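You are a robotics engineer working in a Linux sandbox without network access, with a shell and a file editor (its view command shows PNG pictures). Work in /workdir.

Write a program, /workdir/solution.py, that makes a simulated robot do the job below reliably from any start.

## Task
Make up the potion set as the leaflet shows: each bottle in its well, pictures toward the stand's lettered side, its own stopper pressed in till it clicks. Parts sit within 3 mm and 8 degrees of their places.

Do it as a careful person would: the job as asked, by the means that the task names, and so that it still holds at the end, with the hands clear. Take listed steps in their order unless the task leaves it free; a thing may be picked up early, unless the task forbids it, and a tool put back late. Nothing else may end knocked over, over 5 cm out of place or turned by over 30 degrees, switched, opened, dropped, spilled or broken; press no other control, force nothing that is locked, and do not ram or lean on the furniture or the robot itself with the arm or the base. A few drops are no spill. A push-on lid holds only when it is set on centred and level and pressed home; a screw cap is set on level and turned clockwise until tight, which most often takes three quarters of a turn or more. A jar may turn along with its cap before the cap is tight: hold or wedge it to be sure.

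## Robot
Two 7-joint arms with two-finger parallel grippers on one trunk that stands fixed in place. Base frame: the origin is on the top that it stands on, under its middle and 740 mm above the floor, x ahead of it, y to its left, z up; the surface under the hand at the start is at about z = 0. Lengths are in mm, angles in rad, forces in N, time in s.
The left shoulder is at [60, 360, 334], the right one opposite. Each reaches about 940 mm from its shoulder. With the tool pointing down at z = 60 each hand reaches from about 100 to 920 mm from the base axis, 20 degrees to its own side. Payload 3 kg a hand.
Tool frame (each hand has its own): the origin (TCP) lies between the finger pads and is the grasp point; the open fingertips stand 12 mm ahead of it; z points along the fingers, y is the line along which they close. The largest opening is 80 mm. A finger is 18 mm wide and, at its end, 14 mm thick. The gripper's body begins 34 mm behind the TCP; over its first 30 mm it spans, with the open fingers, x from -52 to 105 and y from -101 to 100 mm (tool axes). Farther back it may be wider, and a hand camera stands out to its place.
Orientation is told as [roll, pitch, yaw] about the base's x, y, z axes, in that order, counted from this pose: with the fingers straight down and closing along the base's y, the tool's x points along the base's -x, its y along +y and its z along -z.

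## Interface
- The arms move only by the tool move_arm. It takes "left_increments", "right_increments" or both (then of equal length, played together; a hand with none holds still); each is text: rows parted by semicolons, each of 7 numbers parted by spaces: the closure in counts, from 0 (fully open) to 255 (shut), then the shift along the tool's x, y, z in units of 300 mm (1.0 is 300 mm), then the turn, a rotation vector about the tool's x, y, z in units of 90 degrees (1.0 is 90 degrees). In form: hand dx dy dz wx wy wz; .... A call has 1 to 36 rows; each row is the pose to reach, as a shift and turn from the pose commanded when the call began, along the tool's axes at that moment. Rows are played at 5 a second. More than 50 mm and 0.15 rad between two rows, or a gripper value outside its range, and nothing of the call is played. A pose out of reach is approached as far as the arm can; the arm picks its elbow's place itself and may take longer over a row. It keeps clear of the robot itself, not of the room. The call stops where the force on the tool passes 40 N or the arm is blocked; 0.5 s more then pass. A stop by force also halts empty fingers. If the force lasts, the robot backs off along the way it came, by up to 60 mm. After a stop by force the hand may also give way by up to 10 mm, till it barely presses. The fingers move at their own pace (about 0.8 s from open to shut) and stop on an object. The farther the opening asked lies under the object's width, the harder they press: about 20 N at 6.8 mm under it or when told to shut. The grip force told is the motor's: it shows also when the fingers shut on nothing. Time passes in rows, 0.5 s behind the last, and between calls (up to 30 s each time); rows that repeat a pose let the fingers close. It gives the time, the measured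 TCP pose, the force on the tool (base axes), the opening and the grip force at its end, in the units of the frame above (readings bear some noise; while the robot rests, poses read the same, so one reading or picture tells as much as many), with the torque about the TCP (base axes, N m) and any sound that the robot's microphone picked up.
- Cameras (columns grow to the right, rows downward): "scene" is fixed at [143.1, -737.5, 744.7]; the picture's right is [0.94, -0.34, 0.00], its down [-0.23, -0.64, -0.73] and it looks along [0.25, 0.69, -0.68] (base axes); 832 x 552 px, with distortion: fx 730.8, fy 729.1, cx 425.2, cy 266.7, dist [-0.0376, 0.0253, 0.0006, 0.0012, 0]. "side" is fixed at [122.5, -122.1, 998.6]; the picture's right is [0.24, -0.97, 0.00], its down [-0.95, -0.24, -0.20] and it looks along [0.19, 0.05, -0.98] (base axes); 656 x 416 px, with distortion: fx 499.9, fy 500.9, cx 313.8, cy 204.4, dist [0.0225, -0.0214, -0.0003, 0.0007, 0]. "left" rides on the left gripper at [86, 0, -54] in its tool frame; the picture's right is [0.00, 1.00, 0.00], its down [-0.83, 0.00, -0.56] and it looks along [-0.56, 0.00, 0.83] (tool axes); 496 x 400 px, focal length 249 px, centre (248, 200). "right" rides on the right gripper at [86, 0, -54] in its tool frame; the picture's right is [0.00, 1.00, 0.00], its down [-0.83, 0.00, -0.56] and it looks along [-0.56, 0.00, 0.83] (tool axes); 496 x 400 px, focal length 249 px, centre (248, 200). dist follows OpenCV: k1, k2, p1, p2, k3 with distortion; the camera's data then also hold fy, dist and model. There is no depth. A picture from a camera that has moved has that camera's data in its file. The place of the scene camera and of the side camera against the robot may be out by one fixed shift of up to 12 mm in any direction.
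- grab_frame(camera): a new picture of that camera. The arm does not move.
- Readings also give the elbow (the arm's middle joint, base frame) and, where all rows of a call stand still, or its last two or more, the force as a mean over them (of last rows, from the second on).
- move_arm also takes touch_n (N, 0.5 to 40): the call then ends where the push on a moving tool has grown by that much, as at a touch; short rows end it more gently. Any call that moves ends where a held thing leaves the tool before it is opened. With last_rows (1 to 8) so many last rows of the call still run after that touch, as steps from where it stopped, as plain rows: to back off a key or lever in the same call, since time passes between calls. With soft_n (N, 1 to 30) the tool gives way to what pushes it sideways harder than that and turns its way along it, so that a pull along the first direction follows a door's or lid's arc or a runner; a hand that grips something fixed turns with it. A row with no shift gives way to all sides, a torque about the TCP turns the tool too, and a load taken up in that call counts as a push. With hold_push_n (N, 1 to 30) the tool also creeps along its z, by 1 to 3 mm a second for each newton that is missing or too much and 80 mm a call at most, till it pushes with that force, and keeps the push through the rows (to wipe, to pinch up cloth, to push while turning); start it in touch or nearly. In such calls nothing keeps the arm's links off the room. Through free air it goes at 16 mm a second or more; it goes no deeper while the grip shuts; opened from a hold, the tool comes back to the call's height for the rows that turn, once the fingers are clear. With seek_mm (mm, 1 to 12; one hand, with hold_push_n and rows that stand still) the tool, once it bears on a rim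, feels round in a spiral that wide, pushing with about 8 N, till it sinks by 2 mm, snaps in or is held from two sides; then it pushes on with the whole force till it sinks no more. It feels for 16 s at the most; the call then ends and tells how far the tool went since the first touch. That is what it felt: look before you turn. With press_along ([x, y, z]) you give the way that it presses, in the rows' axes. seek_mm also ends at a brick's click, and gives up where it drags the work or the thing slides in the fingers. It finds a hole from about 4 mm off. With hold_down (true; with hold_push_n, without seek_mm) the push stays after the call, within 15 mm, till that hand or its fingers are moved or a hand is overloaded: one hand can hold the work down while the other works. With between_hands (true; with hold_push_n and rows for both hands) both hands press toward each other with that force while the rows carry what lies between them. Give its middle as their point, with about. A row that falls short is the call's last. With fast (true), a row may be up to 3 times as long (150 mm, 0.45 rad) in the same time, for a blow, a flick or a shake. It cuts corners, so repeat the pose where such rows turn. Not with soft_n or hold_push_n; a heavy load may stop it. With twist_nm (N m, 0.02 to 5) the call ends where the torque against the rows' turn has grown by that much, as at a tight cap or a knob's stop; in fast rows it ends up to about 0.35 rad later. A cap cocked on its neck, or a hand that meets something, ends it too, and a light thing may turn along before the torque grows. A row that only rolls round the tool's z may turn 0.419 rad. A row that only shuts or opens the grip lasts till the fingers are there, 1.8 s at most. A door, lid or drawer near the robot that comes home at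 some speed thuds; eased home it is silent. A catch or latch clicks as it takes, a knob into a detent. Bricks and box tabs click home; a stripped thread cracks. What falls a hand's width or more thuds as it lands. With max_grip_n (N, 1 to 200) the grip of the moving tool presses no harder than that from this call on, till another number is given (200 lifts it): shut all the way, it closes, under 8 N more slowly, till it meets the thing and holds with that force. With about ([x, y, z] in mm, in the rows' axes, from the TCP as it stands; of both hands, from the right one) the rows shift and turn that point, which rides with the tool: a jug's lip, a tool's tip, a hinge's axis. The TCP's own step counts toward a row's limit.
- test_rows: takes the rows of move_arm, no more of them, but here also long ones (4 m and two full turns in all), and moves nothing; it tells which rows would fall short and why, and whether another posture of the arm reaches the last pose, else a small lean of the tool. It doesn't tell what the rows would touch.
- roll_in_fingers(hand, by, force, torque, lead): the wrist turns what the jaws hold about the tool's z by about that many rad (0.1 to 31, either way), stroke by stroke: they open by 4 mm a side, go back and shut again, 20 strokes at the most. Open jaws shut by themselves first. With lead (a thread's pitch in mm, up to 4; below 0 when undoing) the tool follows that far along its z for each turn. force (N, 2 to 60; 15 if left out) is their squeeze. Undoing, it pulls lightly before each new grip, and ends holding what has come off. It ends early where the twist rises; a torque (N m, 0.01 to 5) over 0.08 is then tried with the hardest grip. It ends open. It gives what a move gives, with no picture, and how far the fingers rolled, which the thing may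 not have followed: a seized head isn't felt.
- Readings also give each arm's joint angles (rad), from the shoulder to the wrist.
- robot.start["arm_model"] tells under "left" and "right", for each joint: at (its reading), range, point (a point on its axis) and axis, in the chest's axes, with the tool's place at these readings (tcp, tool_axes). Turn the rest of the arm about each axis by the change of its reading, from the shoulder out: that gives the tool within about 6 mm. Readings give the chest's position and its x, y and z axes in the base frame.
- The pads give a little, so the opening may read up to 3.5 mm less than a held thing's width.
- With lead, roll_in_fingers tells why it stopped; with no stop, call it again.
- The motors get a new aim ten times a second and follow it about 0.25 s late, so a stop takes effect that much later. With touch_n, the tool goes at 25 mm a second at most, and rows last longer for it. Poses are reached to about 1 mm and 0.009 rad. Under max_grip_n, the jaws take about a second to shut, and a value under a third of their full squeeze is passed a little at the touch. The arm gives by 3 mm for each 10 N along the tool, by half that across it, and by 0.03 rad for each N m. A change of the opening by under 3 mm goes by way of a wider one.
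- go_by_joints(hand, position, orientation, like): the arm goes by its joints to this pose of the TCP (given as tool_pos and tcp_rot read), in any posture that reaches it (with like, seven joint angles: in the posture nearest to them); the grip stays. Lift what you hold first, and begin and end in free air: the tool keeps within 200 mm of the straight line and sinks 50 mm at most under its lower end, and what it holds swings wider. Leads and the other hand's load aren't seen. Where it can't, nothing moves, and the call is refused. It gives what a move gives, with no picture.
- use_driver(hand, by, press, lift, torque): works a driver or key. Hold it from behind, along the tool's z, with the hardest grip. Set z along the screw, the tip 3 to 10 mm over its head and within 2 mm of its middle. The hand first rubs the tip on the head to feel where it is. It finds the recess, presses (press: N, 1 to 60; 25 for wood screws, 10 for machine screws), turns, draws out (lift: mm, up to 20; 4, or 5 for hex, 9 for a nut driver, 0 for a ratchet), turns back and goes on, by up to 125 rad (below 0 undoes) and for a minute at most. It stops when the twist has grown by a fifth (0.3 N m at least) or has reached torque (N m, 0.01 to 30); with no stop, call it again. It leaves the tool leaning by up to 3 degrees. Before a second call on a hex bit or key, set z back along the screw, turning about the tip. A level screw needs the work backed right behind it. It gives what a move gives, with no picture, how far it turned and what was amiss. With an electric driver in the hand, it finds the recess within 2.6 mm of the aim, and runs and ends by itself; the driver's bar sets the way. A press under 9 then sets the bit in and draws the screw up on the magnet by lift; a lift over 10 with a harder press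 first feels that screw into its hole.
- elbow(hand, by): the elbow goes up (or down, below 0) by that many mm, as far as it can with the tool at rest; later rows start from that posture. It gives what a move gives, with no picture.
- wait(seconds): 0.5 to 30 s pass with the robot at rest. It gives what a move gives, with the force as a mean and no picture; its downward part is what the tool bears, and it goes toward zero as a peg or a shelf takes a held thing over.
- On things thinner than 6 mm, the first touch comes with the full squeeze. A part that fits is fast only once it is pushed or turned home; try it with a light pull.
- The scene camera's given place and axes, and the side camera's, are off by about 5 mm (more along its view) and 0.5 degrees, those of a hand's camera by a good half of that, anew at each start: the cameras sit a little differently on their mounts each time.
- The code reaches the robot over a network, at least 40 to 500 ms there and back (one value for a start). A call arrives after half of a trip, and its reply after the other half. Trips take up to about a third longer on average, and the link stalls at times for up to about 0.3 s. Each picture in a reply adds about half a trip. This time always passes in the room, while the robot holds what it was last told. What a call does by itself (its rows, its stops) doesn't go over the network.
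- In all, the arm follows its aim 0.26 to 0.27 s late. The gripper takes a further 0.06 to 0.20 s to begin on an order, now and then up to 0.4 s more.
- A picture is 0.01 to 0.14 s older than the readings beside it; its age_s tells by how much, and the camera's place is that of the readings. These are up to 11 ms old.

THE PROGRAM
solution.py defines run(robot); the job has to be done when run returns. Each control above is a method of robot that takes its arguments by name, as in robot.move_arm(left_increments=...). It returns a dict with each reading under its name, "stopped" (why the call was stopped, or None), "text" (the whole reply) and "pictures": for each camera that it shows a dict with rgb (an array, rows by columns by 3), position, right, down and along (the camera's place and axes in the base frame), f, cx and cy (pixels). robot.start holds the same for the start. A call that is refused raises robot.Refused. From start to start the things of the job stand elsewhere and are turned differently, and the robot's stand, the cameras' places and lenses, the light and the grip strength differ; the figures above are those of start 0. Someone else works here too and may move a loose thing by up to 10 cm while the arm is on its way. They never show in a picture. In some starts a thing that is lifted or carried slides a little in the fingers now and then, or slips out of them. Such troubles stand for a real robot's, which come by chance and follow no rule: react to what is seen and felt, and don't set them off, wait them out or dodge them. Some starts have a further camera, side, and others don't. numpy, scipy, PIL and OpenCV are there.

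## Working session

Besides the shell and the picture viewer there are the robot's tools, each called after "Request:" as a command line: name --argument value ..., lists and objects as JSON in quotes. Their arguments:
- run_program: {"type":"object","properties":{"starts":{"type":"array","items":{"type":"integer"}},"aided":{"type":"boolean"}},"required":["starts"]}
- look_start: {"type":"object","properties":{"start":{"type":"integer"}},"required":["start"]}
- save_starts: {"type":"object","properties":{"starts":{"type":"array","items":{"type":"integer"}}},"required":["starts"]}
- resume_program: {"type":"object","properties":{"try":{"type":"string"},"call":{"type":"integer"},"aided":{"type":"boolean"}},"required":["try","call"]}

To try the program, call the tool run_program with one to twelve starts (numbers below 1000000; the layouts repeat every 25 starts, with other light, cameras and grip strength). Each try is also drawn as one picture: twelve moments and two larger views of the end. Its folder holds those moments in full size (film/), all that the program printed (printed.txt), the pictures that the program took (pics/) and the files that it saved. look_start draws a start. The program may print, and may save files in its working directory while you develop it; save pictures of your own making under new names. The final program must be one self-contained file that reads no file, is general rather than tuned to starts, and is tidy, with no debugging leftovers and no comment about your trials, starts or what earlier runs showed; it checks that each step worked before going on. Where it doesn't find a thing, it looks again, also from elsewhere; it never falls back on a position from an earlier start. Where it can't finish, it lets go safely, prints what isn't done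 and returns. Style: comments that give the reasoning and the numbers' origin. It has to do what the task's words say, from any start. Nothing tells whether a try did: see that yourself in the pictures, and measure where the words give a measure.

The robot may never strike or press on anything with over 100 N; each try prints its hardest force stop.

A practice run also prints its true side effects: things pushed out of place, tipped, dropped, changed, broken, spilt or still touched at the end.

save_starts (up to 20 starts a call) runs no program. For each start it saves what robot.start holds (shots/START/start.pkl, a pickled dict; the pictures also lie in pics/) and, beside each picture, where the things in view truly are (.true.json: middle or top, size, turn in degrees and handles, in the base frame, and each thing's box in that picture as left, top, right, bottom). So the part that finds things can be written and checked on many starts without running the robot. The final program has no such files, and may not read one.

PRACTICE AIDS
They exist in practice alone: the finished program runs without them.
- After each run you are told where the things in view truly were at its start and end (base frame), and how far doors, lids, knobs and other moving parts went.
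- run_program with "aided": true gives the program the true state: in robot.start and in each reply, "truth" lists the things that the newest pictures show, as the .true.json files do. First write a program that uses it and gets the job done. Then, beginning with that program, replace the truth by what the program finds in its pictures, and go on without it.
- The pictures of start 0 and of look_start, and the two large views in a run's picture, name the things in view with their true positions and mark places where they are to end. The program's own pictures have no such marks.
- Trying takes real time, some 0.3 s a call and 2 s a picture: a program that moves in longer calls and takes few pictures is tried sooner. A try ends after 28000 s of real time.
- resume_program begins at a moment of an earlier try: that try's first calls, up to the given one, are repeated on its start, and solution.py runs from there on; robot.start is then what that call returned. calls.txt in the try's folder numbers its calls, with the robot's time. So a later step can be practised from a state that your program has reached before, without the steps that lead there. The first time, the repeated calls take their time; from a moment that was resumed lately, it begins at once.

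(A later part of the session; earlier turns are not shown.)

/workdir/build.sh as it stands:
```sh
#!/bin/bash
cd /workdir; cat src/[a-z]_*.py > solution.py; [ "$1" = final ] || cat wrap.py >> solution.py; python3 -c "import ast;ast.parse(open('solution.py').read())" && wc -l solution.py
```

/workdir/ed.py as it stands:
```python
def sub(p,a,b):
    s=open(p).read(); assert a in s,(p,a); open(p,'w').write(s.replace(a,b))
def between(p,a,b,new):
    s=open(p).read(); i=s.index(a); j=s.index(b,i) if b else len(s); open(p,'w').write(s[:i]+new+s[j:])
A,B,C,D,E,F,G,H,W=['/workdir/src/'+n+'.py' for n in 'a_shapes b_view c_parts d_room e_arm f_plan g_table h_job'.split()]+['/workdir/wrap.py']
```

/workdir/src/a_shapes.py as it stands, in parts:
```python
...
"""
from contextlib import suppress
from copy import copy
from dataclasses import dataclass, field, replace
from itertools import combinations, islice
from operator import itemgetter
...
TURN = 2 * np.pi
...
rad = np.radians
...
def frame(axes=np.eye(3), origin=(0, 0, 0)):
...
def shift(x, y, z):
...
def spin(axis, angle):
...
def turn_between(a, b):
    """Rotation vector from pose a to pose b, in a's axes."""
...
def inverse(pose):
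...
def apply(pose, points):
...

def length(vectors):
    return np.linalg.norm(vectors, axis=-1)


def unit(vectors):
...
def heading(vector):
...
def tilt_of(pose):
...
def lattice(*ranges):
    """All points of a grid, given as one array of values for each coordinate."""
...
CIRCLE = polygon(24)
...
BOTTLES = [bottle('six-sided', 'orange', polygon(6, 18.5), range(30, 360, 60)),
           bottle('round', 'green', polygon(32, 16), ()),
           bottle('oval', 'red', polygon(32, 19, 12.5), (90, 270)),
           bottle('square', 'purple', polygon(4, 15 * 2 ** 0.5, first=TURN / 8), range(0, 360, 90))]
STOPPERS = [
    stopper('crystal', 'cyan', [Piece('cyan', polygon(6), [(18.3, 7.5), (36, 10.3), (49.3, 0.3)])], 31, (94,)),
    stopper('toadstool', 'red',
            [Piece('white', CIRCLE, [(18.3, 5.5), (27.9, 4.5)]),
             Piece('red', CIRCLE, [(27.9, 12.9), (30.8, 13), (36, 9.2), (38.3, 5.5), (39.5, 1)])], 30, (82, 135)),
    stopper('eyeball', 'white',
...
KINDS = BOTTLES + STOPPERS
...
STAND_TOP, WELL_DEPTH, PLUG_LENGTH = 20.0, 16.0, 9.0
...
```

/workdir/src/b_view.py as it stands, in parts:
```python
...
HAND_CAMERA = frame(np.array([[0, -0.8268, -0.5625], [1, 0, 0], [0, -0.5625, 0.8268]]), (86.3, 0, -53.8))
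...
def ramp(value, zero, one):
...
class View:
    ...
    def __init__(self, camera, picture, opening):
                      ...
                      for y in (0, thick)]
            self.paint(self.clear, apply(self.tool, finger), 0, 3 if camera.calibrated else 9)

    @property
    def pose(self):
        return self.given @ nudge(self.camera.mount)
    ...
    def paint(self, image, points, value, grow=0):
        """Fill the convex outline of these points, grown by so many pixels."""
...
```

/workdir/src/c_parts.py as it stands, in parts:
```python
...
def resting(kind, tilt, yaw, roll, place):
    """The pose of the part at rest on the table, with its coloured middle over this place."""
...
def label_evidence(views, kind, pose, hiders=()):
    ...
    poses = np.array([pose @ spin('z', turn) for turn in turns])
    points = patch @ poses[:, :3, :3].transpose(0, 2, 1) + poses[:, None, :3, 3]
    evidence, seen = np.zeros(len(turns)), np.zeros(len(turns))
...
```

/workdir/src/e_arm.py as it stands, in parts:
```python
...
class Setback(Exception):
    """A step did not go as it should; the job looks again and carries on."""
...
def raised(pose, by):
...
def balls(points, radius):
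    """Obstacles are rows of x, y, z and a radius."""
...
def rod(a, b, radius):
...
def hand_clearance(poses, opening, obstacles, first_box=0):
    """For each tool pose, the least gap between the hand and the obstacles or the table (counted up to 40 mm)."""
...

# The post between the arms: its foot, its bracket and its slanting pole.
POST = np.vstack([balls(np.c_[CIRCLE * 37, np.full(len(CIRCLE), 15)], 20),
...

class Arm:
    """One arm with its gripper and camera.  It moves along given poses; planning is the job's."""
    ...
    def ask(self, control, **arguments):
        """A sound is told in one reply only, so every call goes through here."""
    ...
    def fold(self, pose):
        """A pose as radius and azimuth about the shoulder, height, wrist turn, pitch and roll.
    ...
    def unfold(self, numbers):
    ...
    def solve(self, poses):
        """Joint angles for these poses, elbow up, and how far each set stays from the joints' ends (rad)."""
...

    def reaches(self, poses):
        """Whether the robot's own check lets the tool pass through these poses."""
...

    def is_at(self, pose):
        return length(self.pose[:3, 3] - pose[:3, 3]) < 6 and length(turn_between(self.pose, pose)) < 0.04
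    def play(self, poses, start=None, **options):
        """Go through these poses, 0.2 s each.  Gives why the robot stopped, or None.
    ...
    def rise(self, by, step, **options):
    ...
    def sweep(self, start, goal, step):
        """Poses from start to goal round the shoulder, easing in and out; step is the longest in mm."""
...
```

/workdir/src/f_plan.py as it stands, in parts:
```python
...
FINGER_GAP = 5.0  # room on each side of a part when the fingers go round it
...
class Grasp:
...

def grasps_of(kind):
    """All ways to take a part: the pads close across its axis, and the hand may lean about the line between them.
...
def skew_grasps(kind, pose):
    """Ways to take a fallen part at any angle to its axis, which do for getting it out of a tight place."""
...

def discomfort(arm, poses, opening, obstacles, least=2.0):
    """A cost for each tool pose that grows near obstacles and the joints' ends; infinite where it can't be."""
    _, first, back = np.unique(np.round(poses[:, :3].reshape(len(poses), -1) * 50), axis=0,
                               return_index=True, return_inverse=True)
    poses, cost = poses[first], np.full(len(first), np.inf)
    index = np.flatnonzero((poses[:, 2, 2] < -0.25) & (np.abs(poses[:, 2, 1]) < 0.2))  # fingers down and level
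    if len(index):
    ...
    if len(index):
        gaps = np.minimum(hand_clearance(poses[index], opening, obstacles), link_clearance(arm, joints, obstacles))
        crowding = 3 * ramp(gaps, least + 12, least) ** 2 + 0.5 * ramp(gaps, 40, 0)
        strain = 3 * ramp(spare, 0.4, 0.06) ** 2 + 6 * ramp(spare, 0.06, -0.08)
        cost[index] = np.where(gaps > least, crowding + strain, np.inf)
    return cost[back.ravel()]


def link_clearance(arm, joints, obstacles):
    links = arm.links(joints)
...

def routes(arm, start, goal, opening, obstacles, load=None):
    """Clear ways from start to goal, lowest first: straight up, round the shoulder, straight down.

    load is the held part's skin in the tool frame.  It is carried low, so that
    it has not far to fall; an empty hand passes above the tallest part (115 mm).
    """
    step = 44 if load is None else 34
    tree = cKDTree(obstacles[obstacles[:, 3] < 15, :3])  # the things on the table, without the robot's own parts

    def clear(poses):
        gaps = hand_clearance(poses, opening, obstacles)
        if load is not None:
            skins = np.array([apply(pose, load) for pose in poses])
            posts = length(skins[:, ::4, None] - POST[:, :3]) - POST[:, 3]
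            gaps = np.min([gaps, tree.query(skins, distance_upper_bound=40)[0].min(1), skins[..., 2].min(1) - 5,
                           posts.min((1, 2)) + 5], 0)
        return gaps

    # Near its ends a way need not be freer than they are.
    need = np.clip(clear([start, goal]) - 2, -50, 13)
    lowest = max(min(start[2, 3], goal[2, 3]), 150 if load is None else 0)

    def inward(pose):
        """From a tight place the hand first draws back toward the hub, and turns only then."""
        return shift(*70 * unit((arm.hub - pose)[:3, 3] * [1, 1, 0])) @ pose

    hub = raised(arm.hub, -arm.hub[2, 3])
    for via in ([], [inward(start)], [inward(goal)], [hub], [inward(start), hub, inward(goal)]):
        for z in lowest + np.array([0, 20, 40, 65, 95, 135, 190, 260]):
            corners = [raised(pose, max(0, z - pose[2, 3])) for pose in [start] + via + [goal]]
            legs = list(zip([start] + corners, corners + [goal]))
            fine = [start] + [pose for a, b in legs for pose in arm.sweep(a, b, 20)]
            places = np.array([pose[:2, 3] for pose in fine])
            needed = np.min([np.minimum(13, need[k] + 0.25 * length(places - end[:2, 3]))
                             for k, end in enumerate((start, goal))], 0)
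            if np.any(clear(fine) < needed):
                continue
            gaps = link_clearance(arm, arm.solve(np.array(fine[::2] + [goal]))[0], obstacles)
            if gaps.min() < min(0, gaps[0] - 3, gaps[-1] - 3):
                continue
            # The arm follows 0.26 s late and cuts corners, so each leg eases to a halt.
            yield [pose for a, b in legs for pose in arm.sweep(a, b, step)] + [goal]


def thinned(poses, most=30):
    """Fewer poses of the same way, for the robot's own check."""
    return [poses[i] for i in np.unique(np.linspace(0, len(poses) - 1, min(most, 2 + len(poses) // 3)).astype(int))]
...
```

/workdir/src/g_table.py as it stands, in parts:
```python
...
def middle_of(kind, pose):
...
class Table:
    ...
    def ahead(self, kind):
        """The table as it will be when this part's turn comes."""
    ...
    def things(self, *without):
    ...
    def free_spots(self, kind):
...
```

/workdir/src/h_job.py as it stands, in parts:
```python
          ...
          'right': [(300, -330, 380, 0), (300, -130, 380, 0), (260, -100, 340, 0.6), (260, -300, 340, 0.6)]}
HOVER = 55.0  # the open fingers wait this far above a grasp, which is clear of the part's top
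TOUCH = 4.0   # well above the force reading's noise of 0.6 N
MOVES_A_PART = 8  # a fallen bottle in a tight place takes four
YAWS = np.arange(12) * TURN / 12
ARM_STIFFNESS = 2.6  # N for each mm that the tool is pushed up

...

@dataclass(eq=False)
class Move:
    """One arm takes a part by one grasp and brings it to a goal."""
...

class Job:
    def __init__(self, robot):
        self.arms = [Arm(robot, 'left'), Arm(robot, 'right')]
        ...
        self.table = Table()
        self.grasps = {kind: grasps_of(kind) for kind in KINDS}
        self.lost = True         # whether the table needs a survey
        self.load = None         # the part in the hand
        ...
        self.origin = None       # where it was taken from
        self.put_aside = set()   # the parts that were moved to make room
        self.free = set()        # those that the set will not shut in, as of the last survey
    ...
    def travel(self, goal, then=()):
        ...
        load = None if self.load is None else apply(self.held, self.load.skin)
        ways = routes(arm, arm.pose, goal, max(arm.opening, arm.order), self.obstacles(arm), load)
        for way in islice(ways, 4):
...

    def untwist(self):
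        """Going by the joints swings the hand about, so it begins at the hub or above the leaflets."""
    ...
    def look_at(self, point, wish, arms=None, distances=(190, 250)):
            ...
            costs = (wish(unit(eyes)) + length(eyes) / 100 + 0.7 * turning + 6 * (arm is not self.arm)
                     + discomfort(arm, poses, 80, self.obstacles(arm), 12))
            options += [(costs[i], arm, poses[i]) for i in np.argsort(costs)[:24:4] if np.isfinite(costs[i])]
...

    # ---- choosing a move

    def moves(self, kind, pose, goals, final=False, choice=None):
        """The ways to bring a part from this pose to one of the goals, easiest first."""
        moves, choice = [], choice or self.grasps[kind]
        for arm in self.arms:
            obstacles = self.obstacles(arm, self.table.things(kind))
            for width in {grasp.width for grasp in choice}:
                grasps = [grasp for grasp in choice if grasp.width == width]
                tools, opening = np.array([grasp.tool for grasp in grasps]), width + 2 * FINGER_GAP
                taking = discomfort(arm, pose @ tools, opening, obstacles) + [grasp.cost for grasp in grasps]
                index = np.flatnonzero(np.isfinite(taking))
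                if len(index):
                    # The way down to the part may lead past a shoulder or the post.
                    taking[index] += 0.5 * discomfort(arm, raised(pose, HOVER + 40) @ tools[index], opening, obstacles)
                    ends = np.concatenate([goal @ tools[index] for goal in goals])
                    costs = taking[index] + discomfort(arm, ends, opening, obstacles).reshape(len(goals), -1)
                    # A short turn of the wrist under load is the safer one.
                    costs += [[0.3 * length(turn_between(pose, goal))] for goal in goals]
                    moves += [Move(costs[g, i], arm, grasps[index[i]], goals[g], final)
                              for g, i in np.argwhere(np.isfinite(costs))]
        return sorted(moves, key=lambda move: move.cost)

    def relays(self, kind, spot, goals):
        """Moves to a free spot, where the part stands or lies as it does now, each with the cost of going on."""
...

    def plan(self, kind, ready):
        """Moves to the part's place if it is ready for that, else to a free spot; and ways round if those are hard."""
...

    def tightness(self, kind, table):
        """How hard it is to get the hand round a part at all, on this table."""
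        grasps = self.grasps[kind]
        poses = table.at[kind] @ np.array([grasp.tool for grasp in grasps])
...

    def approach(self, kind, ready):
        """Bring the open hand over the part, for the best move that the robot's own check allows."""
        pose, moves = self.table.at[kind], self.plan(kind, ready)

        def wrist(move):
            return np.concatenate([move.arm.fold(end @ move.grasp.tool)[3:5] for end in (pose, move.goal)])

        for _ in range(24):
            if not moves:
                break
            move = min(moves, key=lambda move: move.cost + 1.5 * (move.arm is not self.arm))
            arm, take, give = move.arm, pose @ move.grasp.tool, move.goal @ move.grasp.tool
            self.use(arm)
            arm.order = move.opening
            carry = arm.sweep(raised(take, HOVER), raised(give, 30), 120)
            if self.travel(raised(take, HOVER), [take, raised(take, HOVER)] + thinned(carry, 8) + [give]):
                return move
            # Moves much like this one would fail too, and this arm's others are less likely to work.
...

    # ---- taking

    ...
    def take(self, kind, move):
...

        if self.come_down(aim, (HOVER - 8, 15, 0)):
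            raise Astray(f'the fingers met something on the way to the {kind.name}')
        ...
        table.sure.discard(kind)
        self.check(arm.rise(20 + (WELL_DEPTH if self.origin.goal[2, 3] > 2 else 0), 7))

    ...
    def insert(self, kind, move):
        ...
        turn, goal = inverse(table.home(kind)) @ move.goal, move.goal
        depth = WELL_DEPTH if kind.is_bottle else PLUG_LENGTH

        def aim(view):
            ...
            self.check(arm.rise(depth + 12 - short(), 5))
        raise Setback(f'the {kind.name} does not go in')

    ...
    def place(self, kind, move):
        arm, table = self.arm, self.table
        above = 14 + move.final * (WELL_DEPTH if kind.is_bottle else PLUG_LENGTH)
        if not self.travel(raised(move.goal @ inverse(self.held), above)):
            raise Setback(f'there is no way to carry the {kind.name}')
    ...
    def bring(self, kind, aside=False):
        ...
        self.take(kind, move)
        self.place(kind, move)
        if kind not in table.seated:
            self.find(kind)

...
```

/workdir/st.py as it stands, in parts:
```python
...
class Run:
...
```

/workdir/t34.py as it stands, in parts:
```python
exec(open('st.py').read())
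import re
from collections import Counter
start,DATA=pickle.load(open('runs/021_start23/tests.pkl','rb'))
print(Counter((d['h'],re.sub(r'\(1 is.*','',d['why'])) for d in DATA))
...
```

View /workdir/v/a.png

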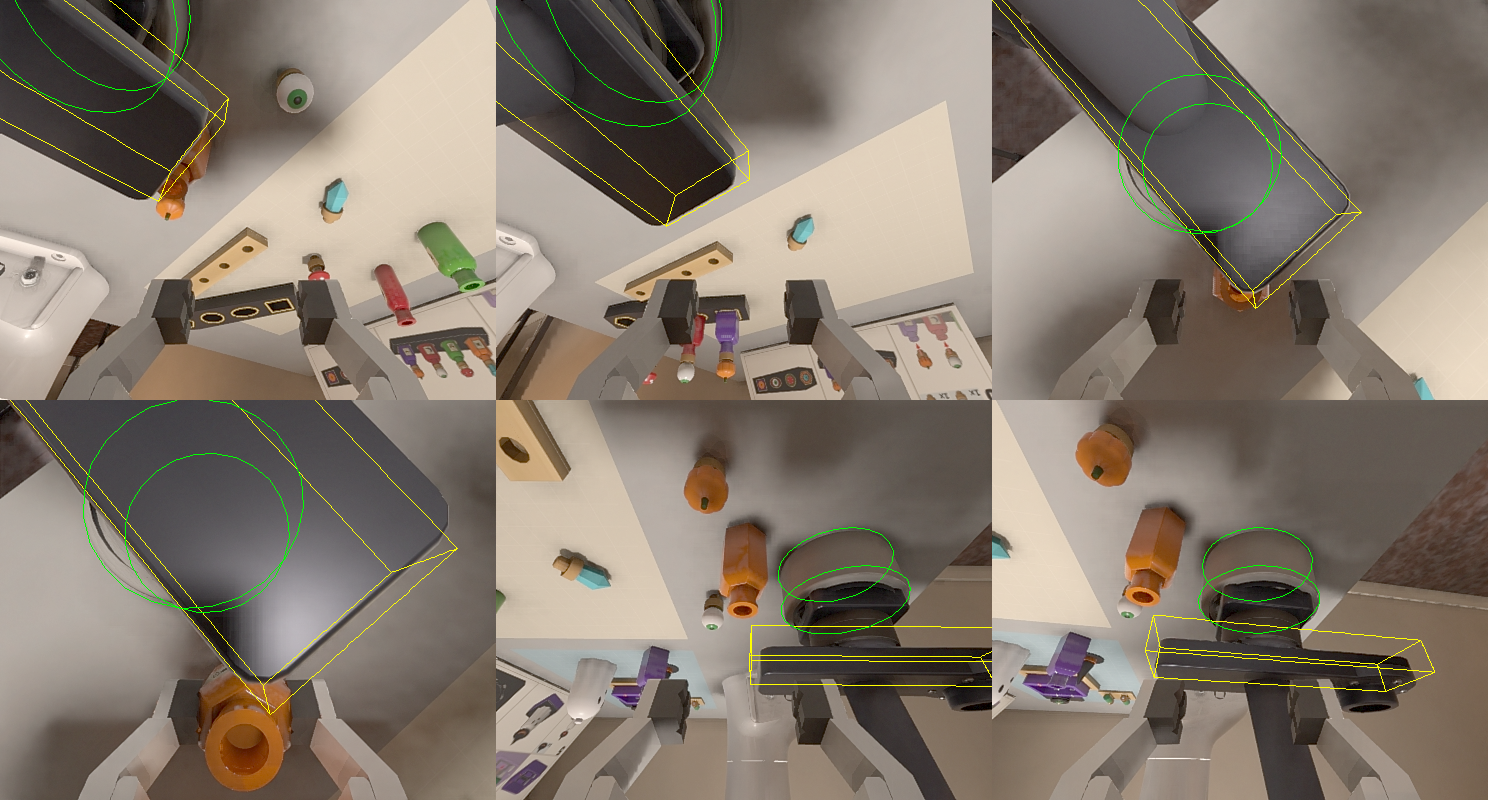

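```bash
cd /workdir; cp -r src src_bak21; cat > p.py <<'EOF'
exec(open('ed.py').read())
sub(A,"from contextlib import suppress\n","import re\nfrom contextlib import suppress\n")
sub(A,"from itertools import combinations, islice","from itertools import combinations")
open(A,'a').write('''
# The post between the arms has a flat bracket, here in slices, which reaches out over the table.
BRACKET = [lattice([x, x + 24], [-26, 26], [88, 106]) for x in range(-120, 72, 24)]
''')
sub(B,'''            self.paint(self.clear, apply(self.tool, finger), 0, 3 if camera.calibrated else 9)
''','''            self.paint(self.clear, apply(self.tool, finger), 0, 3 if camera.calibrated else 9)
        for corners in BRACKET:
            self.paint(self.clear, corners, 0, 3)
''')
between(E,'# The post between the arms','class Arm:','''# The post between the arms: its foot, its neck, its bracket and its slanting pole.
POST = np.vstack([balls(np.c_[CIRCLE * 39, np.full(len(CIRCLE), z)], 16) for z in (10, 30)]
                 + [rod((0, 0, 40), (0, 0, 75), 42), balls(lattice(np.arange(-110, 62, 19), [-15, 0, 15], [97]), 15),
                    rod((0, 0, 110), (-100, 0, 530), 30)])


''')
between(E,'    def reaches(self, poses):','    def is_at','''    def reached(self, poses):
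        """How many of these poses in a row the robot's own check lets the tool pass through."""
        try:
            short = re.search(r'fall short: row (\\d+)', self.ask('test_rows', **self.rows(self.pose, poses))['text'])
        except Setback:
            return 0
        return int(short[1]) - 1 if short else len(poses)

''')
sub(F,'''        gaps = np.minimum(hand_clearance(poses[index], opening, obstacles), link_clearance(arm, joints, obstacles))
        crowding = 3 * ramp(gaps, least + 12, least) ** 2 + 0.5 * ramp(gaps, 40, 0)
''','''        links = link_clearance(arm, joints, obstacles)
        gaps = np.minimum(hand_clearance(poses[index], opening, obstacles), links)
        # The robot's own check may object to links that come within 50 mm of the post or the other arm.
        crowding = 3 * ramp(gaps, least + 12, least) ** 2 + 0.5 * ramp(gaps, 40, 0) + 2.5 * ramp(links, 55, 5)
''')
sub(F,'def routes(arm,','''def hidden(poses, point):
    """For each tool pose, from 0 to 1: how far the post hides this point from the camera."""
    eyes = (poses @ HAND_CAMERA)[:, None, :3, 3]
    ways = point - eyes
    along = np.clip(((POST[:, :3] - eyes) * ways).sum(2) / length(ways) ** 2, 0, 1)
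    return ramp((length(eyes + along[..., None] * ways - POST[:, :3]) - POST[:, 3]).min(1), 15, -5)


def routes(arm,''')
sub(F,'"""Clear ways from start to goal, lowest first: straight up, round the shoulder, straight down.','"""Clear ways from start to goal, the plainest first: straight up, round the shoulder, straight down.')
between(F,'    def inward(pose):','def thinned','''    def exits(pose, z):
        """Straight up to this height; or, out of a tight place, toward the hub after, while or before rising."""
        aside = shift(*70 * unit((arm.hub - pose)[:3, 3] * [1, 1, 0])) @ pose
        above, beside, level = (raised(p, max(0, z - p[2, 3]))
                                for p in (pose, aside, arm.unfold(arm.fold(aside) * [1, 1, 1, 1, 0, 0])))
        return [[above], [above, beside], [level], [aside, beside]]

    def is_clear(fine):
        places = np.array([pose[:2, 3] for pose in fine])
        needed = np.min([np.minimum(13, need[k] + 0.25 * length(places - end[:2, 3]))
                         for k, end in enumerate((start, goal))], 0)
        if np.any(clear(fine) < needed):
            return False
        gaps = link_clearance(arm, arm.solve(np.array(fine[::2] + [goal]))[0], obstacles)
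        return gaps.min() >= min(0, gaps[0] - 3, gaps[-1] - 3)

    plans = [(0, 0)] + [pair for way in (1, 2, 3) for pair in ((way, 0), (0, way), (way, way))]
    for (out, back), by_hub in ((plan, by_hub) for plan in plans for by_hub in (False, True)):
        for z in lowest + np.array([0, 20, 40, 65, 95, 135, 190, 260]):
            corners = exits(start, z)[out] + by_hub * [raised(arm.hub, z - arm.hub[2, 3])] + exits(goal, z)[back][::-1]
            legs = list(zip([start] + corners, corners + [goal]))
            if is_clear([start] + [pose for a, b in legs for pose in arm.sweep(a, b, 20)]):
                # The arm follows 0.26 s late and cuts corners, so each leg eases to a halt.
                yield [pose for a, b in legs for pose in arm.sweep(a, b, step)] + [goal]
                break


''')
between(H,'        ways = routes(arm, arm.pose','    def untwist','''        beyond = 0  # ways that got there, but not on from there
        for way in routes(arm, arm.pose, goal, max(arm.opening, arm.order), self.obstacles(arm), load):
            rows = thinned(way, 36 - len(then))
            reached = arm.reached(rows + list(then))
            if reached < len(rows) + len(then):
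                beyond += reached >= len(rows) - 2
                if beyond > 1:
                    break
                continue
            # The robot places the elbow row by row, so the very rows are checked too, one call's worth at a time.
            for first in range(0, len(way), 36):
                batch = way[first:first + 36]
                if arm.reached(batch) < len(batch):
                    break
                self.check(arm.play(batch))
            else:
                return arm.is_at(goal)
            if first:  # the other ways begin where the arm no longer is
                break
        return False

''')
sub(H,'''                     + discomfort(arm, poses, 80, self.obstacles(arm), 12))''','''                     + 25 * hidden(poses, point) + discomfort(arm, poses, 80, self.obstacles(arm), 12))''')
between(H,'    def moves(self, kind','    def relays','''    def moves(self, kind, pose, goals, final=False, choice=None):
        """The ways to bring a part from this pose to one of the goals."""
        moves, choice = [], choice or self.grasps[kind]
        for arm in self.arms:
            obstacles = self.obstacles(arm, self.table.things(kind))
            for width in {grasp.width for grasp in choice}:
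                grasps = [grasp for grasp in choice if grasp.width == width]
                tools, opening = np.array([grasp.tool for grasp in grasps]), width + 2 * FINGER_GAP
                taking = effort(arm, pose @ tools, opening, obstacles) + [grasp.cost for grasp in grasps]
                index = np.flatnonzero(np.isfinite(taking))
                if len(index):
                    taking[index] += 10 * hidden(raised(pose, HOVER) @ tools[index], middle_of(kind, pose))
                    ends = np.concatenate([goal @ tools[index] for goal in goals])
                    costs = taking[index] + effort(arm, ends, opening, obstacles).reshape(len(goals), -1)
                    # A short turn of the wrist under load is the safer one.
                    costs += [[0.3 * length(turn_between(pose, goal))] for goal in goals]
                    moves += [Move(costs[g, i], arm, grasps[index[i]], goals[g], final)
                              for g, i in np.argwhere(np.isfinite(costs))]
        return moves

''')
sub(F,'def link_clearance(','''def effort(arm, poses, opening, obstacles):
    """The cost of taking or giving a part in these poses; the way up from there may lead past a shoulder."""
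    cost = discomfort(arm, poses, opening, obstacles)
    possible = np.isfinite(cost)
    if possible.any():
        cost[possible] += np.minimum(0.5 * discomfort(arm, raised(poses[possible], 95), opening, obstacles), 12)
    return cost


def link_clearance(''')
between(H,'    def plan(self, kind, ready):','    def tightness','''    def prices(self, moves, pose):
        """The moves' costs, raised for a change of arms and for tool poses like those that have failed."""
        arms = np.array([move.arm.sign for move in moves])
        ends = np.array([(pose @ move.grasp.tool, move.goal @ move.grasp.tool) for move in moves])
        prices = [move.cost for move in moves] + 1.5 * (arms != self.arm.sign)
        for arm, failed in self.failures:
            unlike = (((ends - failed)[..., :3, :] / [0.6, 0.6, 0.6, 40]) ** 2).sum((2, 3))  # 1 at 25 degrees or 40 mm
            prices += (arms == arm.sign) * (0.2 + 6 * np.exp(-unlike).sum(1))
        return prices

    def choices(self, kind, ready):
        """Moves to try, the most promising first.

        They lead to the part's place if it is ready for that, else to a free
        spot; where those are hard or have failed, there are ways round.
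        """
        table = self.table
        pose, spots, home = table.at[kind], table.free_spots(kind), table.ahead(kind).home(kind)
        if not kind.is_bottle:
            goals = [home @ spin('z', turn) for turn in np.arange(0, TURN, rad(30 if kind.turns else 15))]
        else:
            goals = [home] if ready else [resting(kind, 0, yaw, 0, spot) for spot in spots for yaw in YAWS]
        moves = self.moves(kind, pose, goals, ready) if ready or kind.is_bottle else []
        # Standing a fallen part up takes a grasp that leans far, and costs more in any case.
        easy = 11 if tilt_of(pose) < 0.5 else 16
        for _ in range(30):
            while spots and (not moves or self.prices(moves, pose).min() > easy):
                moves, easy = moves + self.relays(kind, spots.pop(0), goals), 45
            if moves:
                yield moves.pop(self.prices(moves, pose).argmin())

''')
between(H,'    def approach(self, kind, ready):','    # ---- taking','''    def approach(self, kind, ready):
        """Bring the open hand over the part, for the best move that can be carried through."""
        pose = self.table.at[kind]
        for move in self.choices(kind, ready):
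            arm, take, give = move.arm, pose @ move.grasp.tool, move.goal @ move.grasp.tool
            carry = next(routes(arm, raised(take, LIFT), raised(give, entry(kind, move)), move.grasp.width,
                                self.obstacles(arm, self.table.things(kind)),
                                apply(inverse(move.grasp.tool), kind.skin)), None)
            if carry:
                self.use(arm)
                arm.order = move.opening
                if self.travel(raised(take, HOVER), [take, *thinned(carry, 12), give, raised(give, HOVER + 20)]):
                    return move
            self.failures += [(arm, take), (arm, give)]
        raise Stuck(f'there is no way to take the {kind.name}')

''')
sub(H,"TOUCH = 4.0 ","LIFT = 20.0   # a part is first raised this far, straight up\nTOUCH = 4.0 ")
sub(H,"arm.rise(20 + (WELL_DEPTH","arm.rise(LIFT + (WELL_DEPTH")
sub(H,'''        above = 14 + move.final * (WELL_DEPTH if kind.is_bottle else PLUG_LENGTH)
        if not self.travel(raised(move.goal @ inverse(self.held), above)):''','''        if not self.travel(raised(move.goal @ inverse(self.held), entry(kind, move))):''')
sub(H,'''class Job:
''','''def depth_of(kind):
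    """How deep a part goes into its well or neck."""
    return WELL_DEPTH if kind.is_bottle else PLUG_LENGTH


def entry(kind, move):
    """How far above its goal a carried part comes to a halt."""
    return 14 + move.final * depth_of(kind)


class Job:
''')
sub(H,"        depth = WELL_DEPTH if kind.is_bottle else PLUG_LENGTH\n","        depth = depth_of(kind)\n")
sub(H,"        self.put_aside = set() ","        self.failures = []       # arms and tool poses that did not work for the part at hand\n        self.put_aside = set() ")
sub(H,'''        if self.come_down(aim, (HOVER - 8, 15, 0)):''','''        self.failures.append((arm, table.at[kind] @ grasp.tool))  # until it has worked
        if self.come_down(aim, (HOVER - 8, 15, 0)):''')
sub(H,'''        raise Setback(f'the {kind.name} does not go in')''','''        self.failures.append((arm, goal @ move.grasp.tool))
        raise Setback(f'the {kind.name} does not go in')''')
sub(H,'''        self.place(kind, move)
        if kind not in table.seated:''','''        self.place(kind, move)
        self.failures.clear()
        if kind not in table.seated:''')
EOF
python3 p.py; ./build.sh; cat > t31.py <<'EOF'
exec(open('st.py').read())
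from itertools import islice
def P(p): return '%s yaw %.0f tilt %.0f'%(p[:3,3].round(),np.degrees(heading(p[:,2] if tilt_of(p)>.1 else p[:,0])),np.degrees(tilt_of(p)))
def show(job,k,ready,n=4):
    t=time.time(); pose=job.table.at[k]; print(k.name,P(pose))
    for m in islice(job.choices(k,ready),n):
        t1=time.time(); take,give=pose@m.grasp.tool,m.goal@m.grasp.tool
        c=next(routes(m.arm,raised(take,LIFT),raised(give,entry(k,m)),m.grasp.width,job.obstacles(m.arm,job.table.things(k)),apply(inverse(m.grasp.tool),k.skin)),None)
        print('    ',m.arm.side,'%.1f'%m.cost,m.final,'w',m.grasp.width,'h',m.grasp.height,'gc %.1f'%m.grasp.cost,'take',np.degrees(m.arm.fold(take)[3:5]).round(),'give',np.degrees(m.arm.fold(give)[3:5]).round(),P(m.goal),'carry',c and len(c),'%.1f s + %.1f'%(t1-t,time.time()-t1)); t=time.time()
        job.failures+=[(m.arm,take),(m.arm,give)]
if __name__=='__main__':
    show(Run('020_start18').job(166),BOTTLES[0],True,8)
    show(Run('020_start18').job(487),BOTTLES[0],False)
    show(Run('020_start18').job(588),BOTTLES[0],False)
    show(Run('020_start23').job(74),BOTTLES[0],True)
    show(Run('017_start23').job(202),STOPPERS[0],True,8)
    show(Run('017_start18').job(140),BOTTLES[0],False)
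    print(sorted(Run('020_start23').states)[:5])
EOF
time python3 t31.py
```

```text
2118 solution.py
six-sided bottle [ 85. -40.   0.] yaw 78 tilt 0
     left 7.0 True w 20 h 68 gc 4.4 take [-106.  -20.] give [-133.  -20.] [ 254. -332.    4.] yaw 63 tilt 0 carry 23 3.6 s + 6.1
     left 8.6 True w 32 h 41 gc 3.3 take [104.  40.] give [77. 40.] [ 254. -332.    4.] yaw 63 tilt 0 carry 26 0.0 s + 5.0
     left 8.0 True w 32 h 41 gc 1.8 take [-76. -40.] give [-103.  -40.] [ 254. -332.    4.] yaw 63 tilt 0 carry 26 0.0 s + 5.8
     right 8.9 True w 32 h 41 gc 5.2 take [-67.  50.] give [-5. 50.] [ 254. -332.    4.] yaw 63 tilt 0 carry 28 0.0 s + 3.6
     right 9.1 True w 20 h 68 gc 6.8 take [ 98. -50.] give [160. -50.] [ 254. -332.    4.] yaw 63 tilt 0 carry 28 73.6 s + 6.3
     left 9.9 True w 20 h 68 gc 4.1 take [-151.  -10.] give [-178.  -10.] [ 254. -332.    4.] yaw 63 tilt 0 carry 82 0.0 s + 1.6
     left 11.8 False w 20 h 68 gc 5.0 take [-181.  -30.] give [-193.  -30.] [410. 140.   0.] yaw 120 tilt 0 carry None 0.0 s + 19.5
     right 12.0 True w 20 h 68 gc 9.2 take [-97.  50.] give [-35.  50.] [ 254. -332.    4.] yaw 63 tilt 0 carry 23 0.0 s + 0.2
six-sided bottle [ 85. -40.  -0.] yaw 137 tilt 0
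     left 6.0 False w 32 h 41 gc 1.8 take [-137.  -40.] give [-32. -40.] [ 440. -240.    0.] yaw -90 tilt 0 carry 38 11.4 s + 7.1
     left 7.5 False w 32 h 41 gc 5.2 take [43. 50.] give [-68.  50.] [ 450. -130.    0.] yaw 60 tilt 0 carry 32 0.0 s + 5.8
     left 7.0 False w 20 h 68 gc 4.4 take [-166.  -20.] give [-188.  -20.] [ 450. -130.    0.] yaw 150 tilt 0 carry None 0.0 s + 19.6
     left 7.5 False w 20 h 68 gc 4.4 take [-107.  -20.] give [-92. -20.] [ 440. -240.    0.] yaw 180 tilt 0 carry 24 0.0 s + 5.4
six-sided bottle [ 75. -31.  -0.] yaw 75 tilt 0
     left 8.0 False w 20 h 68 gc 5.0 take [-137.  -30.] give [-188.  -30.] [ 450. -130.    0.] yaw 60 tilt 0 carry 28 9.0 s + 12.5
     right 10.4 False w 20 h 68 gc 6.8 take [ 78. -50.] give [ 73. -50.] [ 440. -240.    0.] yaw 0 tilt 0 carry 32 0.0 s + 4.2
     left 9.8 False w 20 h 68 gc 6.8 take [-107.  -50.] give [-32. -50.] [ 440. -240.    0.] yaw 180 tilt 0 carry 35 181.9 s + 5.8
     left 9.2 False w 20 h 68 gc 5.0 take [-167.  -30.] give [ 58. -30.] [ 440. -240.    0.] yaw -30 tilt 0 carry None 0.0 s + 17.0
six-sided bottle [151. 224.  -0.] yaw 61 tilt 0
     right 1.7 True w 32 h 41 gc 0.4 take [100. -20.] give [154. -20.] [237. -79.   4.] yaw 91 tilt 0 carry 20 2.7 s + 0.2
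     right 2.1 True w 32 h 41 gc 0.8 take [-80.  20.] give [-26.  20.] [237. -79.   4.] yaw 91 tilt 0 carry 20 0.0 s + 0.1
     right 2.4 True w 32 h 41 gc 0.4 take [ 40. -20.] give [ 94. -20.] [237. -79.   4.] yaw 91 tilt 0 carry 20 0.0 s + 0.1
     right 4.5 True w 32 h 41 gc 0.4 take [-20. -20.] give [ 34. -20.] [237. -79.   4.] yaw 91 tilt 0 carry 20 0.0 s + 0.1
crystal stopper [  17. -173.   -0.] yaw 14 tilt 0
     left 8.5 True w 20 h 14 gc 3.3 take [108.  40.] give [68. 40.] [234. -79.  65.] yaw 0 tilt 0 carry 15 4.7 s + 0.2
     left 9.4 True w 20 h 14 gc 0.2 take [33. 10.] give [-6. 10.] [234. -79.  65.] yaw 0 tilt 0 carry 14 88.1 s + 3.2
     left 9.7 True w 20 h 14 gc 1.0 take [-72. -30.] give [-112.  -30.] [234. -79.  65.] yaw 0 tilt 0 carry 15 0.0 s + 0.2
     right 12.4 True w 20 h 14 gc 3.3 take [-43.  40.] give [-42.  40.] [234. -79.  65.] yaw -30 tilt 0 carry 31 0.0 s + 3.6
     left 10.3 True w 20 h 14 gc 0.1 take [-132.  -10.] give [-171.  -10.] [234. -79.  65.] yaw 0 tilt 0 carry 14 0.0 s + 5.4
     right 14.0 True w 21 h 14 gc 3.3 take [59. 40.] give [61. 40.] [234. -79.  65.] yaw -30 tilt 0 carry 63 0.0 s + 1.9
     right 14.6 True w 20 h 14 gc 1.0 take [225. -30.] give [137. -30.] [234. -79.  65.] yaw -120 tilt 0 carry None 0.0 s + 24.2
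     right 15.9 True w 21 h 14 gc 1.0 take [122. -30.] give [182. -30.] [234. -79.  65.] yaw 30 tilt 0 carry 22 0.0 s + 0.3
six-sided bottle [306. 132.  16.] yaw 174 tilt 90
     right 29.2 False w 40.0 h 25 gc 10.5 take [-66.   0.] give [30. -0.] [250.  95.  16.] yaw -90 tilt 90 carry 24 9.7 s + 0.2
     right 29.3 False w 40.0 h 25 gc 10.5 take [114.   0.] give [150.   0.] [272.  82.  16.] yaw -150 tilt 90 carry 15 0.0 s + 0.1
     right 34.0 False w 64.0 h 25 gc 13.9 take [-111.   20.] give [-75.  20.] [272.  82.  16.] yaw -150 tilt 90 carry 15 0.0 s + 0.1
     left 34.2 False w 40.0 h 25 gc 10.6 take [46. 10.] give [93. 10.] [272.  82.  16.] yaw -150 tilt 90 carry 15 0.0 s + 0.1
[74]
real	9m18.301s
user	9m16.383s
sys	0m1.707s
```

```bash
cd /workdir; cat > p.py <<'EOF'
exec(open('ed.py').read())
between(F,'def effort(arm,','def link_clearance(','')
between(F,'def routes(arm,','    step = 44','''def routes(arm, start, goal, opening, obstacles, load=None):
    """Clear ways from start to goal, the plainest first: straight up, round the shoulder, straight down.

    load is the held part's skin in the tool frame.  It is carried low, so that
    it has not far to fall; an empty hand passes above the tallest part (115 mm).
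    """
''')
between(F,'    step = 44','def thinned','''    step = 44 if load is None else 34
    tree = cKDTree(obstacles[obstacles[:, 3] < 15, :3])  # the things on the table, without the robot's own parts
    known = {}

    def room(poses):
        gaps = hand_clearance(poses, opening, obstacles)
        if load is None:
            return gaps
        skins = apply_each(poses, load)
        posts = length(skins[:, ::4, None] - POST[:, :3]) - POST[:, 3]
        return np.min([gaps, tree.query(skins, distance_upper_bound=40)[0].min(1), skins[..., 2].min(1) - 5,
                       posts.min((1, 2)) + 5], 0)

    # Near its ends a way need not be freer than they are.
    ends = np.array([start, goal])
    at_ends, for_links = room(ends) - 2, min(0, link_clearance(arm, arm.solve(ends)[0], obstacles).min() - 3)

    def is_clear(a, b):
        key = np.round([a, b], 3).tobytes()
        if key not in known:
            poses = np.array(arm.sweep(a, b, 20) + [b])
            needed = np.minimum(13, (at_ends + 0.25 * length(poses[:, None, :2, 3] - ends[:, :2, 3])).min(1))
            known[key] = (np.all(room(poses) >= needed)
                          and link_clearance(arm, arm.solve(poses[::-2])[0], obstacles).min() >= for_links)
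        return known[key]

    def exits(pose, z):
        """Straight up to this height; or, out of a tight place, toward the hub after, while or before rising."""
        aside = shift(*70 * unit((arm.hub - pose)[:3, 3] * [1, 1, 0])) @ pose
        above, beside, level = (raised(p, max(0, z - p[2, 3]))
                                for p in (pose, aside, arm.unfold(arm.fold(aside) * [1, 1, 1, 1, 0, 0])))
        return [[above], [above, beside], [level], [aside, beside]]

    lowest = max(min(start[2, 3], goal[2, 3]), 150 if load is None else 0)
    plans = [(0, 0)] + [pair for way in (1, 2, 3) for pair in ((way, 0), (0, way), (way, way))]
    for (out, back), by_hub in product(plans, (False, True)):
        for z in lowest + np.array([0, 20, 40, 65, 95, 135, 190, 260]):
            first, last = [start] + exits(start, z)[out], exits(goal, z)[back][::-1] + [goal]
            corners = first + by_hub * [raised(arm.hub, z - arm.hub[2, 3])] + last
            if all(is_clear(a, b) for part in (first, last, corners) for a, b in zip(part, part[1:])):
                # The arm follows 0.26 s late and cuts corners, so each leg eases to a halt.
                yield [pose for a, b in zip(corners, corners[1:]) for pose in arm.sweep(a, b, step)] + [goal]
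                break


''')
sub(A,"import combinations","import combinations, product")
sub(A,'def length(vectors):','''def apply_each(poses, points):
    return points @ poses[:, :3, :3].transpose(0, 2, 1) + poses[:, None, :3, 3]


def length(vectors):''')
sub(C,"points = patch @ poses[:, :3, :3].transpose(0, 2, 1) + poses[:, None, :3, 3]","points = apply_each(poses, patch)")
between(F,'def discomfort(arm','    index = np.flatnonzero((poses[:, 2, 2]','''def discomfort(arm, poses, opening, obstacles, least=2.0):
    """A cost for each tool pose that grows near obstacles and the joints' ends; infinite where it can't be."""
    cost = np.full(len(poses), np.inf)
''')
sub(F,"    return cost[back.ravel()]","    return cost")
s=open(H).read()
i=s.index('@dataclass(eq=False)\nclass Move:'); j=s.index('class Job:'); mv=s[i:j]; s=s[:i]+s[j:]
i=s.index('    def moves(self, kind'); j=s.index('    def tightness'); s=s[:i]+s[j:]
open(H,'w').write(s)
sub(H,'''HOVER = 55.0  # the open fingers wait this far above a grasp, which is clear of the part's top
LIFT = 20.0   # a part is first raised this far, straight up
TOUCH = 4.0   #''','TOUCH = 4.0  #')
sub(H,"YAWS = np.arange(12) * TURN / 12\n","")
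sub(H,"        self.grasps = {kind: grasps_of(kind) for kind in KINDS}\n","")
sub(F,'def grasps_of(kind):','@lru_cache(maxsize=None)\ndef grasps_of(kind):')
sub(A,"from itertools","from functools import lru_cache\nfrom itertools")
sub(H,"grasps = self.grasps[kind]","grasps = grasps_of(kind)")
open('src/g_zchoose.py','w').write('''

# ----------------------------------------------------------- choosing a move

HOVER = 55.0  # the open fingers wait this far above a grasp, which is clear of the part's top
LIFT = 20.0   # a part is first raised this far, straight up
YAWS = np.arange(12) * TURN / 12


def depth_of(kind):
    """How deep a part goes into its well or neck."""
    return WELL_DEPTH if kind.is_bottle else PLUG_LENGTH


@dataclass(eq=False)
class Move:
    """One arm takes a part by one grasp and brings it to a goal."""
    cost: float
    arm: Arm
    grasp: Grasp
    goal: np.ndarray
    final: bool = False

    @property
    def opening(self):
        return self.grasp.width + 2 * FINGER_GAP

    def entry(self, kind):
        """How far above its goal the carried part comes to a halt."""
        return 14 + self.final * depth_of(kind)


class Planner:
    """Weighs the ways to move one part, on the table as it is now.  obstacles has those of each arm."""

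    def __init__(self, kind, table, obstacles):
        self.kind, self.table, self.obstacles = kind, table, obstacles
        self.pose = table.at[kind]
        self.known = {}  # many grasps and goals share their tool poses

    def effort(self, arm, poses, opening):
        """The cost of taking or giving in these poses; the way up from there may lead past a shoulder."""
        keys = [(arm, opening, row.tobytes()) for row in np.int32(np.round(poses[:, :3] * [50, 50, 50, 1]))]
        new = {key: pose for key, pose in zip(keys, poses) if key not in self.known}
        if new:
            poses, obstacles = np.array(list(new.values())), self.obstacles[arm]
            cost = discomfort(arm, poses, opening, obstacles)
            above = raised(poses[np.isfinite(cost)], HOVER + 40)
            cost[np.isfinite(cost)] += np.minimum(0.5 * discomfort(arm, above, opening, obstacles), 12)
            self.known.update(zip(new, cost))
        return np.array([self.known[key] for key in keys])

    def moves(self, pose, goals, choice, final=False):
        """The ways to bring the part from this pose to one of the goals, by one of these grasps."""
        moves = []
        for arm, width in product(self.obstacles, {grasp.width for grasp in choice}):
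            grasps = [grasp for grasp in choice if grasp.width == width]
            tools, opening = np.array([grasp.tool for grasp in grasps]), width + 2 * FINGER_GAP
            taking = self.effort(arm, pose @ tools, opening) + [grasp.cost for grasp in grasps]
            index = np.flatnonzero(np.isfinite(taking))
            if len(index):
                taking[index] += 10 * hidden(raised(pose, HOVER) @ tools[index], middle_of(self.kind, pose))
                ends = np.concatenate([goal @ tools[index] for goal in goals])
                costs = taking[index] + self.effort(arm, ends, opening).reshape(len(goals), -1)
                # A short turn of the wrist under load is the safer one.
                costs += [[0.3 * length(turn_between(pose, goal))] for goal in goals]
                moves += [Move(costs[g, i], arm, grasps[index[i]], goals[g], final)
                          for g, i in np.argwhere(np.isfinite(costs))]
        return moves

    def relays(self, spot, goals):
        """Moves to a free spot, where the part stands or lies as it does now, each with the cost of going on."""
        kind, pose, grasps = self.kind, self.pose, grasps_of(self.kind)
        tilt = 0 if tilt_of(pose) < 0.5 else min(kind.rests, key=lambda rest: abs(rest - tilt_of(pose)))
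        roll = np.arctan2(pose[2, 1], -pose[2, 0]) if tilt else 0
        rests = [resting(kind, tilt, yaw, roll, spot) for yaw in YAWS]
        onward = {id(rest): min([move.cost for move in self.moves(rest, goals[::1 + len(goals) // 13], grasps)] + [40])
                  for rest in rests}
        return [replace(move, cost=move.cost + 3 + onward[id(move.goal)])
                for move in self.moves(pose, rests, grasps + (skew_grasps(kind, pose) if tilt else []))]

    def prices(self, moves, at_work, failures):
        """The moves' costs, raised for a change of arms and for tool poses like those that have failed."""
        arms = np.array([move.arm.sign for move in moves])
        tools = np.array([move.grasp.tool for move in moves])
        ends = np.stack([self.pose @ tools, np.array([move.goal for move in moves]) @ tools], 1)
        prices = [move.cost for move in moves] + 1.5 * (arms != at_work.sign)
        for arm, failed in failures:
            unlike = (((ends - failed)[..., :3, :] / [0.6, 0.6, 0.6, 40]) ** 2).sum((2, 3))  # 1 at 25 degrees or 40 mm
            prices += (arms == arm.sign) * (0.2 + 6 * np.exp(-unlike).sum(1))
        return prices

    def choices(self, ready, at_work, failures):
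        """Moves to try, the most promising first; failures may grow meanwhile.

        They lead to the part's place if it is ready for that, else to a free
        spot; where those are hard or have failed, there are ways round.
        """
        kind, fallen = self.kind, tilt_of(self.pose) > 0.5
        spots, home = self.table.free_spots(kind), self.table.ahead(kind).home(kind)
        if not kind.is_bottle:
            goals = [home @ spin('z', turn) for turn in np.arange(0, TURN, rad(30 if kind.turns else 15))]
        elif ready:
            goals = [home]
        else:
            goals = [resting(kind, 0, yaw, 0, spot) for spot in spots for yaw in YAWS]
            spots = spots if fallen else []
        moves = self.moves(self.pose, goals, grasps_of(kind), ready) if ready or kind.is_bottle else []
        easy = 16 if fallen else 11  # standing a part up takes a grasp that leans far, and costs more in any case
        for _ in range(30):
            while spots and (not moves or self.prices(moves, at_work, failures).min() > easy):
                moves, easy = moves + self.relays(spots.pop(0), goals), 45
            if moves:
                yield moves.pop(self.prices(moves, at_work, failures).argmin())

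    def carry(self, move):
        """A clear way for the move, from just above where the part is to just above its goal, or None."""
        tool = move.grasp.tool
        return next(routes(move.arm, raised(self.pose @ tool, LIFT), raised(move.goal @ tool, move.entry(self.kind)),
                           move.grasp.width, self.obstacles[move.arm], apply(inverse(tool), self.kind.skin)), None)
''')
sub(H,'entry(kind, move)):','move.entry(kind)):')
between(H,"        pose = self.table.at[kind]\n        for move in self.choices","            if carry:",'''        planner = Planner(kind, self.table, {arm: self.obstacles(arm, self.table.things(kind)) for arm in self.arms})
        for move in planner.choices(ready, self.arm, self.failures):
            arm, take, give = move.arm, planner.pose @ move.grasp.tool, move.goal @ move.grasp.tool
            carry = planner.carry(move)
''')
sub(H,"    # ---- choosing a move\n","    # ---- making room, and getting at a part\n")
sub('t31.py',"    for m in islice(job.choices(k,ready),n):","    pl=Planner(k,job.table,{a:job.obstacles(a,job.table.things(k)) for a in job.arms})\n    for m in islice(pl.choices(ready,job.arm,job.failures),n):")
between('t31.py',"        c=next(routes","        print('    '","        c=pl.carry(m)\n")
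EOF
python3 p.py; ./build.sh; python3 - <<'EOF'
import cProfile,pstats
__name__='x'; exec(open('t31.py').read())
pr=cProfile.Profile(); pr.enable()
show(Run('020_start18').job(166),BOTTLES[0],True,8)
show(Run('017_start23').job(202),STOPPERS[0],True,8)
pr.disable(); pstats.Stats(pr).sort_stats('cumtime').print_stats(16)
EOF
```

```text
2143 solution.py
six-sided bottle [ 85. -40.   0.] yaw 78 tilt 0Traceback (most recent call last):
  File "/workdir/p.py", line 201, in <module>
    sub(H,'entry(kind, move)):','move.entry(kind)):')
    ~~~^^^^^^^^^^^^^^^^^^^^^^^^^^^^^^^^^^^^^^^^^^^^^^
  File "<string>", line 2, in sub
AssertionError: ('/workdir/src/h_job.py', 'entry(kind, move)):')
Traceback (most recent call last):
  File "<stdin>", line 4, in <module>
  File "<string>", line 6, in show
AttributeError: 'Job' object has no attribute 'choices'
```

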